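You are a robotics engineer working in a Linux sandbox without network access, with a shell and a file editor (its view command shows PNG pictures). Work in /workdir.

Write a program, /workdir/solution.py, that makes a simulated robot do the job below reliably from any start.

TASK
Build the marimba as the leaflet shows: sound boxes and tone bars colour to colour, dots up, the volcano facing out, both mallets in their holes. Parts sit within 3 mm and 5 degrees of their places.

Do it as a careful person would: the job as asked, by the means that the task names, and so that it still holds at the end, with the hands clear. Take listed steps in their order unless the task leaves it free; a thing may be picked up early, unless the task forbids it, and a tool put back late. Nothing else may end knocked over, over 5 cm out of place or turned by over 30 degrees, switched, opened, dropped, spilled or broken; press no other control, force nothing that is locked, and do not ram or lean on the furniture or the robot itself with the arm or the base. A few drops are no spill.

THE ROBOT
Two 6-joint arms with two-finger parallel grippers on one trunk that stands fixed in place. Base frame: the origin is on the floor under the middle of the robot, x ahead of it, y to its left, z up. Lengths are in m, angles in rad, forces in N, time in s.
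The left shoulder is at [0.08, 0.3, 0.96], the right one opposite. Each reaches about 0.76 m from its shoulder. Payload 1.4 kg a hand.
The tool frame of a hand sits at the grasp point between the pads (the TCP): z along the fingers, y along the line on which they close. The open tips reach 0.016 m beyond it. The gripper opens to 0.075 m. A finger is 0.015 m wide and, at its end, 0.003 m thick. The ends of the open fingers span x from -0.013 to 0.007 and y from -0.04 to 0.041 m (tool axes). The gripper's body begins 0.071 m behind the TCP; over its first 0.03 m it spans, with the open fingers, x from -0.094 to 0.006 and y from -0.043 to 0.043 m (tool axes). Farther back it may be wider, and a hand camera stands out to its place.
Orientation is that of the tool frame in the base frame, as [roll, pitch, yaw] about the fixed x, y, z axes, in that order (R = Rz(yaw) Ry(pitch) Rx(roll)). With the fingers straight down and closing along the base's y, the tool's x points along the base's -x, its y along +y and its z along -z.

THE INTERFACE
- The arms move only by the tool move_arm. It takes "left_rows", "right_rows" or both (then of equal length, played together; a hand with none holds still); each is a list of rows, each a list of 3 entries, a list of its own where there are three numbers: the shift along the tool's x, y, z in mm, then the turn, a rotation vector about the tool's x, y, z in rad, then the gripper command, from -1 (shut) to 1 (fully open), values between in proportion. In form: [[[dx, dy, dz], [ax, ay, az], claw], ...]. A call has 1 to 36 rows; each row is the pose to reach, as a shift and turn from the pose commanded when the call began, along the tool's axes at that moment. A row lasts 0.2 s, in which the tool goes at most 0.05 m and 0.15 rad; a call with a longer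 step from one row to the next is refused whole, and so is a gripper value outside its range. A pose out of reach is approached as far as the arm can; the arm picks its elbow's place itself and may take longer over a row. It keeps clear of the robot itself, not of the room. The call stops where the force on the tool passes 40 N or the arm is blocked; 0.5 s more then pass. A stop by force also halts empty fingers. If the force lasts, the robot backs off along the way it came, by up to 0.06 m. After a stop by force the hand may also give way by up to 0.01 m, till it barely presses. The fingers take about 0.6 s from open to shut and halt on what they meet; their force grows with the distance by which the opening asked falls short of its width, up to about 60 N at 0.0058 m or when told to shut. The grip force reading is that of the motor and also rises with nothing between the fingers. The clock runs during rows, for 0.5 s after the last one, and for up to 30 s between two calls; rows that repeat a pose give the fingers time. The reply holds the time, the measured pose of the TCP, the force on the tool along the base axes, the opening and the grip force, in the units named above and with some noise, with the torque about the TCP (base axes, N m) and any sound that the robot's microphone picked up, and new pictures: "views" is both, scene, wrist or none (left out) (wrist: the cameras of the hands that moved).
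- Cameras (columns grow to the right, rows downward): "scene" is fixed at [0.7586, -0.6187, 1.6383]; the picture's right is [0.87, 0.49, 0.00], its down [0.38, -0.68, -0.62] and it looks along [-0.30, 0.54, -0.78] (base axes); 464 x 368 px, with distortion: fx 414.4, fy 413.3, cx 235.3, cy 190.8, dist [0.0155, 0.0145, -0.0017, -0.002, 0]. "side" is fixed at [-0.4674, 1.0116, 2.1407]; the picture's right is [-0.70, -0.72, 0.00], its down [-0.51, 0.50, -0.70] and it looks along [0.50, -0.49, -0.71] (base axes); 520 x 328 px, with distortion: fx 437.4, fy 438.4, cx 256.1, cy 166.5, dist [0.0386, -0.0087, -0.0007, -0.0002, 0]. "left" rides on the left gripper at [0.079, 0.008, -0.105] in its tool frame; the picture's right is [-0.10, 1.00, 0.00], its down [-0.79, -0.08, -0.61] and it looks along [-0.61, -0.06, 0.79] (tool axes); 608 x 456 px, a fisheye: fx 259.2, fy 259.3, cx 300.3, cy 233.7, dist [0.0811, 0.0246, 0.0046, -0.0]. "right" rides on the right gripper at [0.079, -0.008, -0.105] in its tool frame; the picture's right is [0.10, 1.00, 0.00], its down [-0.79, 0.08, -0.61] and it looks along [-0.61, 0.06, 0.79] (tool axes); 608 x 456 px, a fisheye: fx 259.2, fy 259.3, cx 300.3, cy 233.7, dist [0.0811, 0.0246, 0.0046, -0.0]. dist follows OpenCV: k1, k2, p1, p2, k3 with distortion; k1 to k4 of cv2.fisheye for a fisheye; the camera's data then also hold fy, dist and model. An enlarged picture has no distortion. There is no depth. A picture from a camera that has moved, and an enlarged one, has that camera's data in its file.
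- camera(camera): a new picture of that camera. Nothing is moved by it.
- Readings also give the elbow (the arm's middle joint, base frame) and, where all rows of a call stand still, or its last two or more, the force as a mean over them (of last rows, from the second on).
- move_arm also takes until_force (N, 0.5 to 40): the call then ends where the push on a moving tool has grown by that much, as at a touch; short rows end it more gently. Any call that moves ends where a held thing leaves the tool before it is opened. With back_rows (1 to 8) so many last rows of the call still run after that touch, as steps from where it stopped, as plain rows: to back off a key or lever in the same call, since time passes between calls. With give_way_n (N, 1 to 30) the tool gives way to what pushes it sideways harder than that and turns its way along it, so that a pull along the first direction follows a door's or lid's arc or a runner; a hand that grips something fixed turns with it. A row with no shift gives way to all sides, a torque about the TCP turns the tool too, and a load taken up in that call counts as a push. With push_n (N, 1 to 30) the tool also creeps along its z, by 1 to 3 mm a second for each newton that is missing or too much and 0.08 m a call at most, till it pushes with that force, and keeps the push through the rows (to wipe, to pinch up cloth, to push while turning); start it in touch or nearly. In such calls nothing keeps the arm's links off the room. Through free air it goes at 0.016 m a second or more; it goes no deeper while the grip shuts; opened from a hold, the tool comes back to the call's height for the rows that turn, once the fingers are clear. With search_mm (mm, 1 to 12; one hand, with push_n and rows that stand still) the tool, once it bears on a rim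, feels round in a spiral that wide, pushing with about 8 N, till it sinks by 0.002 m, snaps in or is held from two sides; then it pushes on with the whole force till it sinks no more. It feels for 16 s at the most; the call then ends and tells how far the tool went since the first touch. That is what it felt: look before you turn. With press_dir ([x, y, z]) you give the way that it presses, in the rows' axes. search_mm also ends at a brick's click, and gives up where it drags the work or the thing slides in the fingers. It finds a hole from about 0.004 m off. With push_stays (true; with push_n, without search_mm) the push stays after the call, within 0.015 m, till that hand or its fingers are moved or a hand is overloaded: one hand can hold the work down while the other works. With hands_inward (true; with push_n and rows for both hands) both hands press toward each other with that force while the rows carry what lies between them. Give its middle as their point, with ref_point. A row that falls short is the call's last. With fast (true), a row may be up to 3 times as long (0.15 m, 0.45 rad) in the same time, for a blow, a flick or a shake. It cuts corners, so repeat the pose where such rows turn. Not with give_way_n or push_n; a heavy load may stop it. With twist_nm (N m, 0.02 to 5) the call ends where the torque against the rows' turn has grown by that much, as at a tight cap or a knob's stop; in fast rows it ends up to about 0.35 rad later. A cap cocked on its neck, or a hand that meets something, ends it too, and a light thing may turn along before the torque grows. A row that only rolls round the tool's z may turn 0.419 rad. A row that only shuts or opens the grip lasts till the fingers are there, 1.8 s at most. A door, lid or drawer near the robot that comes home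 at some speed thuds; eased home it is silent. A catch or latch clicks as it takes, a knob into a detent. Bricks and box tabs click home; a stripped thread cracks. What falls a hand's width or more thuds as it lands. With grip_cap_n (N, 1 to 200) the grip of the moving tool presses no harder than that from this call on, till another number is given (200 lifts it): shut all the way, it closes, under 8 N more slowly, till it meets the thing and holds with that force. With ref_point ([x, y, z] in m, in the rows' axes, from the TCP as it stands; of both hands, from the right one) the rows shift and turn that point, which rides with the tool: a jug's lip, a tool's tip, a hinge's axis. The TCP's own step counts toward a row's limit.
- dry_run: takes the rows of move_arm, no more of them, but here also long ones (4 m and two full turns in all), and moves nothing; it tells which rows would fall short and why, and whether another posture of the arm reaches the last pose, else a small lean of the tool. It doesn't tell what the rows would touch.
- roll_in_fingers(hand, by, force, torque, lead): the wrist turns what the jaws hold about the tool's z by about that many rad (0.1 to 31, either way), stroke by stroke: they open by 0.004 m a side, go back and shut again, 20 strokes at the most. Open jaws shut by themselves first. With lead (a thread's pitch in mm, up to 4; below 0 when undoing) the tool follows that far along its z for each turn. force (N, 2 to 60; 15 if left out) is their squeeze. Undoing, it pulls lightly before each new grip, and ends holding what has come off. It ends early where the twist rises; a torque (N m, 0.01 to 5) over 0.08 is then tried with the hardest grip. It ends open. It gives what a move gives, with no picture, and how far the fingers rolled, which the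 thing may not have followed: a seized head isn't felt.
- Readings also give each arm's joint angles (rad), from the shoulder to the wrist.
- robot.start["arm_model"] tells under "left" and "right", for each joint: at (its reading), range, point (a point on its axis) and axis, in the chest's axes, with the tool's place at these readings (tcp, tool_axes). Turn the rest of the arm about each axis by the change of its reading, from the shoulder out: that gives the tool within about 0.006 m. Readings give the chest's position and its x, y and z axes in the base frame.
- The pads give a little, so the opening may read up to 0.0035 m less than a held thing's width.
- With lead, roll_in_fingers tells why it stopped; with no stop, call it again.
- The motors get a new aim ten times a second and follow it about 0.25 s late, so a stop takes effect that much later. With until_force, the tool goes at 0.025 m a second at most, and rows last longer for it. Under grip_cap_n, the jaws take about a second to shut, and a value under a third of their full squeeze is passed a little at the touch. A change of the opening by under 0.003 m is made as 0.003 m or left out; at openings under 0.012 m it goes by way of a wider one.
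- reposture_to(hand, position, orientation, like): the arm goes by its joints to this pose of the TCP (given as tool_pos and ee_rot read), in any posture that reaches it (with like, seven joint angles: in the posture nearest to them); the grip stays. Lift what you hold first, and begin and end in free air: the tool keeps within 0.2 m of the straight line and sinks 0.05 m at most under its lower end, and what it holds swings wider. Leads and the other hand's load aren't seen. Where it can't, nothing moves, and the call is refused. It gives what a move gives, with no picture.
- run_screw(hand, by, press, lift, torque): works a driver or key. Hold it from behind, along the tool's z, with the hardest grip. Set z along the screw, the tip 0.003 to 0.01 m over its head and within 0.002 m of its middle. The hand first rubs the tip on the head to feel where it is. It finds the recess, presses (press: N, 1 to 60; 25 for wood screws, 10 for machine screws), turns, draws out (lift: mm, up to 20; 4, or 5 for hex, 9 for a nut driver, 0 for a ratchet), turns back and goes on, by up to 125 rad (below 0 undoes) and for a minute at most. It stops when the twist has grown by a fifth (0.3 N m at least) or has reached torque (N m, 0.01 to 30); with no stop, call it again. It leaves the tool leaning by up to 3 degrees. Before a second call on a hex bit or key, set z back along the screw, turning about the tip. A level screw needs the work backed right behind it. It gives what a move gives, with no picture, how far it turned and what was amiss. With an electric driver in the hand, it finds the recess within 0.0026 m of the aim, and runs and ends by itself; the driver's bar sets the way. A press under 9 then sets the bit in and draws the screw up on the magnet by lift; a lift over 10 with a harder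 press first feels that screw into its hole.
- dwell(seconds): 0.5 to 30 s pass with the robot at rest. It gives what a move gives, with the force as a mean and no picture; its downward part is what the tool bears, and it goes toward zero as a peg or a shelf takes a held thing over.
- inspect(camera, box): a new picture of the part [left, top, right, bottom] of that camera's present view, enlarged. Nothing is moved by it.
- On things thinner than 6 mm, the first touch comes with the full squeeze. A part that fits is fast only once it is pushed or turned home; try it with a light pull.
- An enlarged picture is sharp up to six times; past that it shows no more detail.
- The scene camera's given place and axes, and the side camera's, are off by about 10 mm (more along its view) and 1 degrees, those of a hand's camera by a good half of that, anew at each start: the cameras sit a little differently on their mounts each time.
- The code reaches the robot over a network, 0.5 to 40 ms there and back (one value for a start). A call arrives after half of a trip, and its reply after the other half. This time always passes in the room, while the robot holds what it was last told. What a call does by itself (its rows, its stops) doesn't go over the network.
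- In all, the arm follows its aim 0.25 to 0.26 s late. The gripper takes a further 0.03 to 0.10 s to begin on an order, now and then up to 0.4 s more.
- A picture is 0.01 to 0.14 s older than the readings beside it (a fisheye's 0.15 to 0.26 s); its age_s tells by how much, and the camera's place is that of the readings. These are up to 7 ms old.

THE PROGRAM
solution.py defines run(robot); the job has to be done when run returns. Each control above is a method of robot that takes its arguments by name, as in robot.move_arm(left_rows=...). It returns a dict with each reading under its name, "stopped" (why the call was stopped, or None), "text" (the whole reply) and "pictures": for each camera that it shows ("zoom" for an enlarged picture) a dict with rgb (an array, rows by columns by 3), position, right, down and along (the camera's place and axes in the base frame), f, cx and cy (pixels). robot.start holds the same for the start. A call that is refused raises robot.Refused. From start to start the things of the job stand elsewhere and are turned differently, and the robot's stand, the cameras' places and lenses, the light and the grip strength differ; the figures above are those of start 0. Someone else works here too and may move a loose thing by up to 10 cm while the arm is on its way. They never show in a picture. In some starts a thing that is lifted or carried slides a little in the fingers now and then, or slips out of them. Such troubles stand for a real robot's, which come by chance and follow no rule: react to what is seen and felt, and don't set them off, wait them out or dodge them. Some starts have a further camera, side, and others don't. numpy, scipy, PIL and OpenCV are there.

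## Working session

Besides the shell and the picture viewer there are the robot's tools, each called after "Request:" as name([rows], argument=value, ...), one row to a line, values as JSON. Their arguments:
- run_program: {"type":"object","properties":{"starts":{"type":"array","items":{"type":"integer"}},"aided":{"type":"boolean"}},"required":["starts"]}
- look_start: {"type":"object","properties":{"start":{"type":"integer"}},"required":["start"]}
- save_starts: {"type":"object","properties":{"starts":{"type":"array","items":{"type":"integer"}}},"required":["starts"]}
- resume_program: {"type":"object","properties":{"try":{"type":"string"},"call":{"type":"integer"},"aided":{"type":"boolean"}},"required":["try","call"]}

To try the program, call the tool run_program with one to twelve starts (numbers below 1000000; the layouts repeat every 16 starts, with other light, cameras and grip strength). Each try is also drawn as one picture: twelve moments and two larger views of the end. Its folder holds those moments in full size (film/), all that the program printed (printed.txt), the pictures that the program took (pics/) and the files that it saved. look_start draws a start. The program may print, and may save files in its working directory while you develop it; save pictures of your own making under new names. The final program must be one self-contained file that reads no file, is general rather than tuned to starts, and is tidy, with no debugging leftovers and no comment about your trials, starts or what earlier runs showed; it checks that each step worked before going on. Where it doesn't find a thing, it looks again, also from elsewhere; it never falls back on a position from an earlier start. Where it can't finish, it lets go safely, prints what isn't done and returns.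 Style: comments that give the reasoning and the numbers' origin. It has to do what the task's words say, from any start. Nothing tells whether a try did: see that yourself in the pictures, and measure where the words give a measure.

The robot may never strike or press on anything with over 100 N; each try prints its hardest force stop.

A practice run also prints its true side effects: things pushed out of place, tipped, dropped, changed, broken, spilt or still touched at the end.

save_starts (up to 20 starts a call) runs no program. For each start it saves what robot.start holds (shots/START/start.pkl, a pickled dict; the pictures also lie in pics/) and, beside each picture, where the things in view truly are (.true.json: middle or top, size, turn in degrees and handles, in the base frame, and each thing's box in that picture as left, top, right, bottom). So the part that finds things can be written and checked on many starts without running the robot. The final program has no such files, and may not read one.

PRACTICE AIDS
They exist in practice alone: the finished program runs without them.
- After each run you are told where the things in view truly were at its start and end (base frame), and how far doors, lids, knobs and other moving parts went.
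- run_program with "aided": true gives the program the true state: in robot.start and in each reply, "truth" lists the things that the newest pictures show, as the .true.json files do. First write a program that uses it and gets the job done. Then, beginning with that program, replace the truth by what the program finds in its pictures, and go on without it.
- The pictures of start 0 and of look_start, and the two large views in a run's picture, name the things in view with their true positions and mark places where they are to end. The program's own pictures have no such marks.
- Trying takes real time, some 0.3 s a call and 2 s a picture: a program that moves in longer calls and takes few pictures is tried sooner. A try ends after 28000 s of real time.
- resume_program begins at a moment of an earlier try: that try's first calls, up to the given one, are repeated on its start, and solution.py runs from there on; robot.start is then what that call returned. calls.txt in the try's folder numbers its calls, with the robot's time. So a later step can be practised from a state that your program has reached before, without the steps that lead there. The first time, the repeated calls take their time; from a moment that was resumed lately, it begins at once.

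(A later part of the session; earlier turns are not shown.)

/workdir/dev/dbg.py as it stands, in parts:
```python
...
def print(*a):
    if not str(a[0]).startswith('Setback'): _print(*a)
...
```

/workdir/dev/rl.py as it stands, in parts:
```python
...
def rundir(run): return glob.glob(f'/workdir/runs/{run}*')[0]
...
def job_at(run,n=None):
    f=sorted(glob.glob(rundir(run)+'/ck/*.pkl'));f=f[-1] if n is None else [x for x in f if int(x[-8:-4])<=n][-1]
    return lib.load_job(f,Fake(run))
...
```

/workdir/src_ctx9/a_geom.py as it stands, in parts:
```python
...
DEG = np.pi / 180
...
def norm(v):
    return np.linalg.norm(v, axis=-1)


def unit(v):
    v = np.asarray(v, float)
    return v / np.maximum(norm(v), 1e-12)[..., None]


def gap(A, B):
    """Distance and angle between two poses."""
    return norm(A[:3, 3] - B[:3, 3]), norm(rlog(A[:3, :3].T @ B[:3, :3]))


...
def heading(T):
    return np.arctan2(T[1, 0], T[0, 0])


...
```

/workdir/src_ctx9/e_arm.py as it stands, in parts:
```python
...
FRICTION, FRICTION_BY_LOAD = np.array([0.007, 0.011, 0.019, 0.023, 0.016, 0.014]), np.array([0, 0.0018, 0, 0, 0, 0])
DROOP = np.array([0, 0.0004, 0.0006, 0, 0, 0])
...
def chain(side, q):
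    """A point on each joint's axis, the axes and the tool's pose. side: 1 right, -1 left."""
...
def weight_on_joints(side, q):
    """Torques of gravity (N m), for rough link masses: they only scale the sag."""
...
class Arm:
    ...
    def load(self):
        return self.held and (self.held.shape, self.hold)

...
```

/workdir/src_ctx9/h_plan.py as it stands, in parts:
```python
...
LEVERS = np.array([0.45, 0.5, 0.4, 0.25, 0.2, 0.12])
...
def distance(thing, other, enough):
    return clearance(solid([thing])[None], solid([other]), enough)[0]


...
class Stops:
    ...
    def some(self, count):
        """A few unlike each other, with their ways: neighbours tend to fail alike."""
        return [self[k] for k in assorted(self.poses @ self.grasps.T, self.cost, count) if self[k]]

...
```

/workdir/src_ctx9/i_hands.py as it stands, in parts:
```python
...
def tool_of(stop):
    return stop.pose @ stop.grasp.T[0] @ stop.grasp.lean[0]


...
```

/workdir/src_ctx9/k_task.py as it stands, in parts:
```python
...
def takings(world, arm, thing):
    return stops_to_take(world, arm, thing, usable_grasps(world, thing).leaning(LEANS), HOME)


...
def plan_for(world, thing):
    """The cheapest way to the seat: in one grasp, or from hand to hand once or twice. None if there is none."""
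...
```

View /workdir/v/s.png

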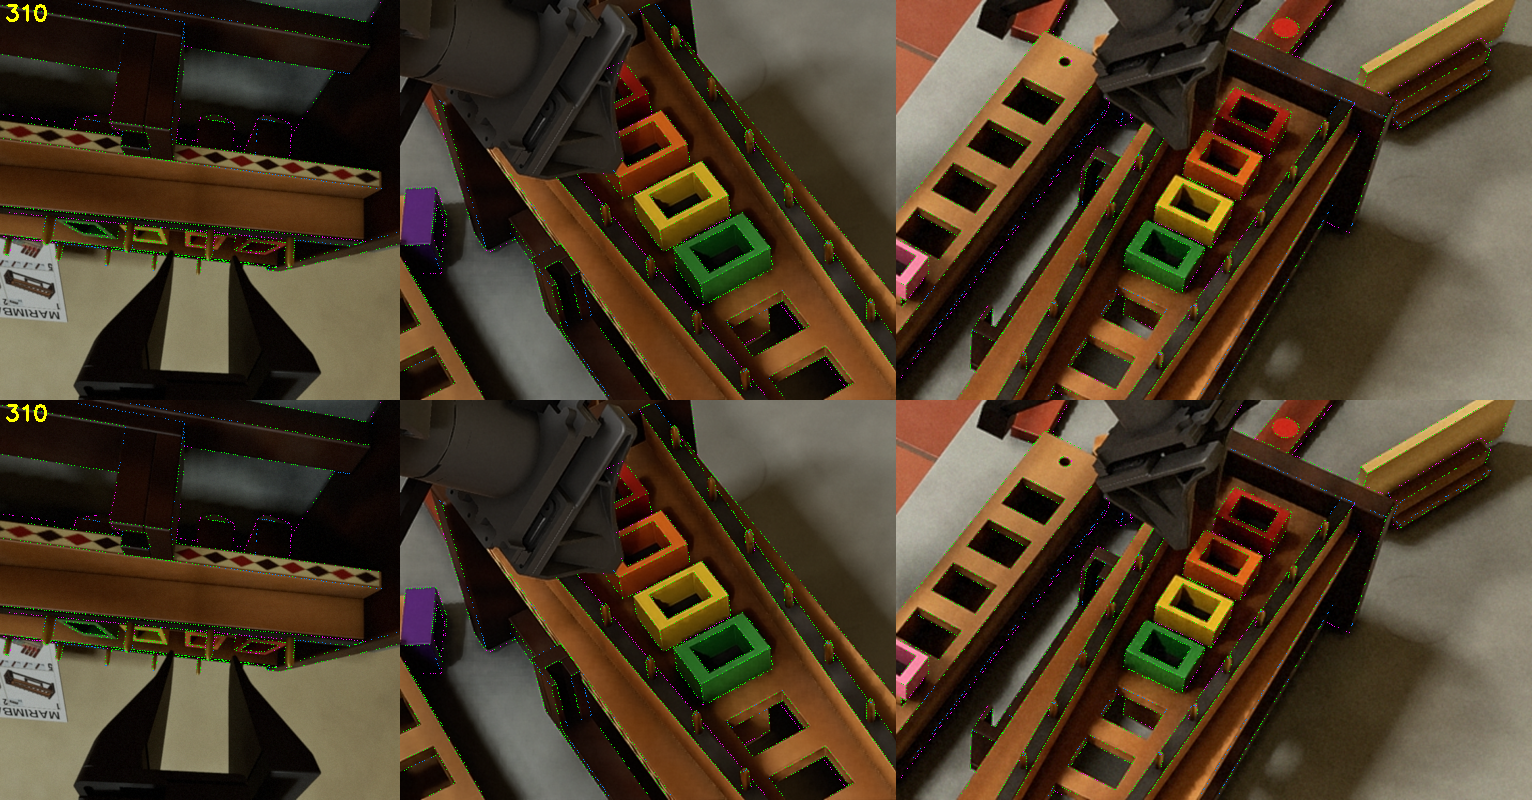

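```bash
cd /workdir/dev; export OMP_NUM_THREADS=1; python rl.py 019_start28 312 H420; cat > t7.py <<'E'
from rl import *
job=job_at('019_start28',311);w=job.world;t=w['teal box']
print('edge',w['table'].T[0,3],'box',t.centre,t.T[:3,:3]);print('rack',w['rack'].centre,heading(w['rack'].T)/DEG,'dist',distance(t,w['rack'],.1))
print([(n,round(distance(t,o,.05),3)) for n,o in w.things.items() if o is not t and n!='table' and distance(t,o,.05)<.05])
for arm in w.arms.values():
    S=takings(w,arm,t)
    for s in S.some(12):
        T=tool_of(s);print(arm.name,f'{s.cost:.1f} w{s.grasp.width[0]*1000:.0f} open{s.opening*1000:.0f} room{s.room*1000:.1f}',T[:3,3],'z',T[:3,2],'y',T[:3,1],'way',s.empty_way.direction,s.empty_way.length,s.empty_way.narrow)
p=plan_for(w,t);s=p.start;print(p.cost,tool_of(s),s.opening,s.room)
E
python t7.py
```

```text
edge 0.2300000000000001 box [ 0.24 -0.28  0.75] [[ 0.    1.    0.08]
 [-0.02  0.08 -1.  ]
 [-1.   -0.    0.02]]
rack [ 0.33 -0.05  0.76] -93.23903354709805 dist 0.013268575072288513
[('rack', np.float64(0.013)), ('purple bar', np.float64(0.049)), ('second mallet', np.float64(0.043))]
left 0.9 w37 open45 room3.0 [ 0.24 -0.26  0.77] z [ 0.05 -0.66 -0.75] y [ 1.    0.08 -0.  ] way [-0.05  0.66  0.75] 0.09 0.025
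left 1.5 w37 open42 room1.5 [ 0.24 -0.25  0.76] z [ 0.05 -0.66 -0.75] y [ 1.    0.08 -0.  ] way [-0.05  0.66  0.75] 0.04 0.03
left 1.5 w37 open49 room5.0 [ 0.24 -0.3   0.77] z [ 0.21 -0.75 -0.62] y [0.98 0.2  0.09] way [-0.21  0.75  0.62] 0.05 0.025
left 2.6 w46 open51 room1.5 [ 0.24 -0.32  0.77] z [ 0.21 -0.75 -0.62] y [0.98 0.2  0.09] way [-0.21  0.75  0.62] 0.05 0.02
left 1.4 w37 open42 room1.5 [ 0.24 -0.27  0.77] z [ 0.06 -0.78 -0.63] y [ 1.    0.08 -0.  ] way [-0.06  0.78  0.63] 0.065 0.025
left 1.3 w37 open45 room2.1 [ 0.24 -0.28  0.77] z [ 0.05 -0.66 -0.75] y [ 1.    0.08 -0.  ] way [-0.05  0.66  0.75] 0.11 0.025
left 2.3 w37 open55 room5.0 [ 0.24 -0.27  0.77] z [ 0.19 -0.5  -0.85] y [0.98 0.16 0.13] way [-0.19  0.5   0.85] 0.04 0.025
right 0.1 w46 open64 room5.0 [ 0.25 -0.32  0.76] z [-0.01  0.15 -0.99] y [ 1.    0.08 -0.  ] way [ 0.01 -0.15  0.99] 0.04 0.005
right 0.4 w37 open45 room2.9 [ 0.24 -0.27  0.76] z [ 0.02 -0.19 -0.98] y [-1.   -0.08  0.  ] way [-0.02  0.19  0.98] 0.05 0.03
right 1.0 w46 open58 room4.9 [ 0.25 -0.32  0.77] z [-0.03  0.32 -0.95] y [-1.   -0.08  0.  ] way [ 0.03 -0.32  0.95] 0.025 0.02
right 1.1 w37 open49 room4.1 [ 0.24 -0.27  0.77] z [ 0.04 -0.51 -0.86] y [ 1.    0.08 -0.  ] way [-0.04  0.51  0.86] 0.025 0.025
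right 0.2 w46 open64 room5.0 [ 0.25 -0.31  0.76] z [-0.03  0.32 -0.95] y [ 1.    0.08 -0.  ] way [ 0.03 -0.32  0.95] 0.045 0.005
right 0.8 w37 open45 room2.2 [ 0.24 -0.29  0.76] z [-0.04  0.48 -0.88] y [-1.   -0.08  0.  ] way [ 0.04 -0.48  0.88] 0.04 0.035
right 0.9 w37 open45 room3.0 [ 0.24 -0.28  0.77] z [-0.03  0.32 -0.95] y [ 1.    0.08 -0.  ] way [ 0.03 -0.32  0.95] 0.05 0.02
right 0.7 w37 open49 room3.8 [ 0.24 -0.26  0.77] z [ 0.03 -0.36 -0.93] y [-1.   -0.08  0.  ] way [-0.03  0.36  0.93] 0.04 0.02
right 0.6 w46 open64 room5.0 [ 0.25 -0.32  0.76] z [ 0.02 -0.19 -0.98] y [ 1.    0.08 -0.  ] way [-0.01  0.1   1.  ] 0.035 0.005
right 1.3 w46 open54 room2.6 [ 0.25 -0.33  0.76] z [-0.03  0.32 -0.95] y [-1.   -0.08  0.  ] way [ 0.03 -0.32  0.95] 0.035 0.03
right 0.7 w37 open45 room3.0 [ 0.24 -0.26  0.76] z [ 0.   -0.02 -1.  ] y [-1.   -0.08  0.  ] way [-0.    0.02  1.  ] 0.05 0.03
right 1.4 w37 open42 room1.5 [ 0.24 -0.27  0.76] z [ 0.04 -0.51 -0.86] y [ 1.    0.08 -0.  ] way [0. 0. 1.] 0.145 0.03
3.030636040959756 [[ 0.08 -1.    0.02  0.24]
 [-0.98 -0.08 -0.19 -0.27]
 [ 0.19  0.   -0.98  0.76]
 [ 0.    0.    0.    1.  ]] 0.0448 0.002900519408285618
```

View /workdir/v/s.png

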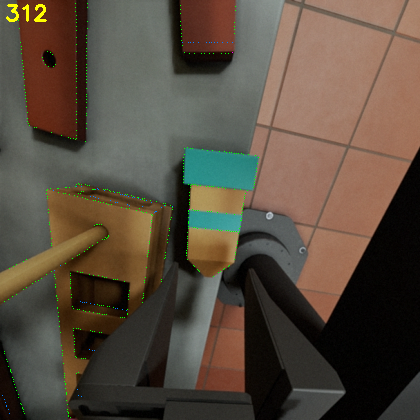

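```bash
cd /workdir/dev; export OMP_NUM_THREADS=1; cat > t8.py <<'E'
from rl import *
r=lambda x:np.round(x*1000).astype(int)
E=[]
for run in sorted(glob.glob('/workdir/runs/01[89]_*')):
    M=pickle.load(open(run+'/moves.pkl','rb'));out=[]
    for n,side,m0,a0,aims,m1,held,fn in M:
        if fn=='follow' and len(aims)>6 and norm((m1-m0)*LEVERS)>.12:
            d=np.diff(np.vstack([m0,aims]),axis=0);push=np.array([np.sign(c[np.nonzero(abs(c)>1e-4)[0][-1]]) if (abs(c)>1e-4).any() else 0 for c in d.T])
            wt=weight_on_joints(side,m1);goal=aims[-1]+DROOP*wt-.95*(FRICTION+FRICTION_BY_LOAD*abs(wt))*push
            g=gap(*chain(side,[goal,m1])[2]);E.append((*g,held,abs(goal-m1).max()))
            if g[0]>.011 or g[1]>.045: out.append(f'{n}{"LR"[side>0]}{"h"*held}:{r(g[0])}/{r(g[1])}')
    print(run[-11:],*out)
E=np.array(E);print(len(E));print(r(np.percentile(E[:,[0,1,3]],[50,90,97,99],axis=0)))
E
python t8.py
```

```text
018_start19
018_start20
018_start21 89R:11/27 275L:15/58 460L:14/43
018_start22
018_start23 851Rh:76/268 873Rh:60/215
018_start24
018_start25
018_start26
019_start16 153Rh:26/104 164Rh:491/990 173L:13/17 175L:12/20 197L:13/25 199L:12/20 205L:11/16 236Rh:124/1335
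019_start17
019_start18
019_start27
019_start28 102Lh:16/22 280Rh:15/41 363L:11/84 413L:11/84 463L:10/82 513L:11/85 563L:10/81 613L:11/81 663L:11/81 713L:11/84
019_start29
019_start30 304L:52/188 555R:19/63 625R:13/17 705R:12/28 707R:13/23 732R:11/18 785R:12/16 804R:11/20 822R:12/23
019_start31
2035
[[ 2  8  8]
 [ 5 17 19]
 [ 9 27 32]
 [11 41 46]]
```

```bash
cd /workdir/dev; export OMP_NUM_THREADS=1; cat > t9.py <<'E'
from rl import *
r=lambda x:np.round(x*1000).astype(int)
E=[];G=[]
for run in sorted(glob.glob('/workdir/runs/01[89]_*')):
    M=pickle.load(open(run+'/moves.pkl','rb'));out=[]
    for k,(n,side,m0,a0,aims,m1,held,fn) in enumerate(M):
        d=aims[-1]-m0
        def short(m0,aims,m1):
            dd=np.diff(np.vstack([m0,aims]),axis=0);push=np.array([np.sign(c[np.nonzero(abs(c)>1e-4)[0][-1]]) if (abs(c)>1e-4).any() else 0 for c in dd.T])
            wt=weight_on_joints(side,m1);goal=aims[-1]+DROOP*wt*abs(push)-.95*(FRICTION+FRICTION_BY_LOAD*abs(wt))*push
            A,B,C=chain(side,[m0,goal,m1])[2];return (C-B)[:3,3],(B-A)[:3,3],C
        if fn=='follow' and len(aims)==4 and (abs(d)>1e-6).sum()==1 and not held:
            s,mv,C=short(m0,aims,m1);s2,mv2,C2=short(*[M[k+1][i] for i in (2,4,5)]);E.append((s[2],s2@-unit(mv2),s2@C2[:3,1]))
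            out.append(f'{n}:{s[2]*1000:.0f}/{s2@-unit(mv2)*1000:.0f},{s2@C2[:3,1]*1000:.0f}')
    print(run[-11:],*out)
E=np.array(E);print(len(E));print(np.percentile(E*1000,[3,10,50,90,97],axis=0))
E
python t9.py; grep -h "reached" ../runs/019_*/log.txt | awk '{for(i=1;i<=NF;i++){if($i=="miss")m=$(i+1); if($i=="room")r=$(i+1)}; print (r<3.5?"tight":"roomy"), (m>5?"bad":(m>2.5?"meh":"ok"))}' | sort | uniq -c
```

```text
018_start19
018_start20
018_start21
018_start22
018_start23
018_start24
018_start25
018_start26
019_start16 57:-0/1,-1 106:2/1,-1 120:1/-0,-0
019_start17 58:1/-1,2 261:-0/-1,-2
019_start18 246:5/1,0
019_start27 295:1/1,1 384:1/-0,-1
019_start28 155:2/2,2 316:4/-5,21
019_start29 326:-1/2,-1 402:1/-1,2
019_start30 139:-0/0,1 214:1/2,1 362:-2/2,-1 487:-0/0,-1 633:3/16,-10 661:3/15,8 688:5/15,-8 715:2/15,-10
019_start31
20
[[-1.3  -2.49 -9.88]
 [-0.4  -0.87 -8.52]
 [ 1.12  0.66 -0.56]
 [ 4.11 14.93  2.92]
 [ 4.76 15.48 13.68]]
      4 roomy bad
      4 roomy meh
    100 roomy ok
      5 tight bad
      1 tight meh
     13 tight ok
```

```bash
cd /workdir/dev; export OMP_NUM_THREADS=1; cat t4.py; cat d2.py; cat sub.py; cat > t10.py <<'E'
from rl import *
r=lambda x:np.round(x*1000).astype(int)
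M=pickle.load(open(rundir('019_start28')+'/moves.pkl','rb'))
for n,side,m0,a0,aims,m1,held,fn in M:
    if n in(363,413): print(n,r(aims[-1]),r(m1))
E
python t10.py
```

```text
from rl import *
for run in ['019_start31','019_start28','019_start16']:
    ns=looks_of(run);w=job_at(run).world;ns=ns[-18:];e0=w['table'].T[0,3];w['table'].T[0,3]=.14;views=[look_at(run,n)[1][0] for n in ns]
    ev,xs=Evidence(views,[w['frame'],w['table'],w['trunk']]),np.arange(0.14,0.45,0.005);points=grid(xs,np.arange(-0.55,0.55,0.01),[TABLE_TOP])
    votes=[ev.read(c,points.T,PAINT['table'],rivals=[PAINT['unknown']])[:2] for c in ev.charts];line,gain=(np.concatenate(c) for c in zip(*votes));line=line*len(xs)//len(points)
    print(run,e0,w['frame'].centre,(100*np.bincount(line,gain>=0,len(xs))/np.maximum(np.bincount(line,None,len(xs)),1)).astype(int)[:40].tolist())
from lib import *
import lib
def world_from(s,pics=True):
    st,rec=survey(s)
    class Rb: start=st
    w=World(Rb);return w,[w.put_arms(View(r['pic'],r['cam'],r['arms'])) for r in rec if pics]
def report(w,s):
    t=truth(s);f=t['marimba frame'];F=pose(rz(f['yaw']*DEG),(*f['centre'][:2],.74))@shift((-.011,.002,0));G=F@inv(w['frame'].T);bad=[]
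    for n,th in w.things.items():
        b=t.get(n.replace(' bar',' dotted tone bar').replace(' box',' sound box'))
        if b:
            T=G@th.T;e=norm(T[:3,3]-b['centre'])*1000;tl=np.degrees(np.arccos(np.clip(T[2,2],-1,1)))
            if e>5 or abs(tl-b['tilt'])>3.5: bad.append(f'{n} {e:.1f} tilt {tl:.0f}/{b["tilt"]}')
    d=gap(F,w['frame'].T)
    return f"gauge {d[0]*1000:.0f}mm {d[1]/DEG:.1f}deg edge {w['table'].T[0,3]-w['frame'].T[0,3]:.3f} missing {[n for n in list(PARTS)+['rack','leaflet','stand'] if n not in w.things]} {bad}"
def dump(w,s,views): pickle.dump(({n:t.T for n,t in w.things.items()},{n:(a.errors,a.doubt) for n,a in w.arms.items()},w.gains,{v.f*1e6+v.raw[::50,::50].sum():v.T for v in views}),open(f'/workdir/data/w{s}.pkl','wb'))
SH=dict(frame=FRAME,rack=RACK,table=TABLE,leaflet=LEAFLET,stand=STAND,trunk=TRUNK,**{n:p[0] for n,p in PARTS.items()})
def restore(s,pics=True):
    T,E,G,V=pickle.load(open(f'/workdir/data/w{s}.pkl','rb'));w,views=world_from(s,pics);w.gains=G;keep=[]
    for n,a in w.arms.items(): a.errors,a.doubt=E[n]
    w.things={n:Thing(n,SH[n],t) for n,t in T.items()}
    for v in views:
        k=v.f*1e6+v.raw[::50,::50].sum()
        if k in V:
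            w.put_arms(v);X=V[k]@inv(v.T);v.T=V[k];v.balance(G[v.camera]);keep.append(v)
            for r in v.riders: r.T=X@r.T
    return w,keep
def crops(w,views,names,n=4,size=300,grow=.03):
    rows=[]
    for name in names:
        t=w[name] if isinstance(name,str) else name;sc=[x for x in w.scene if x is not t]+[t];best=sorted(views,key=lambda v:-len(Edges(v,[t],sc,spacing=12)))[:n];row=[]
        for v in best:
            c,z=v.project(t.centre);h=(t.shape.radius+grow)*v.f/z;k=size/2/h;im=overlay(v,[t],sc,scale=k,spacing=6/k)
            row.append(cv2.getRectSubPix(im,(size,size),tuple(map(float,c*k))))
        rows.append(np.hstack(row))
    return np.vstack(rows)
if __name__=='__main__':
    for s in map(int,sys.argv[1:]):
        t0=time.time()
        def tr(kind,*A):
            if kind!="part": print(kind,A[1]*1000,np.round(A[2],2).ravel());return
            c,n,g,a,t,l=A
            if len(sys.argv)<3 or (a<.6 or g<.8 or (l or 0)<0) and c>2: print(f'   {c} {n} {g:.2f} {a:.2f} {l or 0:.2f}',t.centre.round(3) if t.T is not None else '',f'{time.time()-t0:.0f}')
        lib.TRACE=tr
        w,v=world_from(s)
        try: v=w.take_stock(v)
        except Setback as e: print(s,e);continue
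        print(s,len(v),f'{time.time()-t0:.0f}s',report(w,s),flush=True);dump(w,s,v)
def sub(f,a,b):
    f=f if '/' in f else __import__('glob').glob(f'/workdir/src/{f}_*.py')[0]
    s=open(f).read();assert s.count(a)==1,(f,a[:60],s.count(a));open(f,'w').write(s.replace(a,b))
def cut(f,a,b,new):
    "replace from the start of a up to the start of b (or the end)"
    f=f if '/' in f else __import__('glob').glob(f'/workdir/src/{f}_*.py')[0]
    s=open(f).read();assert s.count(a)==1,(f,a[:60],s.count(a));i=s.index(a);j=s.index(b,i+1) if b else len(s);open(f,'w').write(s[:i]+new+s[j:])
363 [-553 -197 2082 1577  905  638] [-459 -188 2047 1510  948  695]
413 [-553 -197 2083 1578  906  639] [-457 -187 2049 1509  951  700]
```

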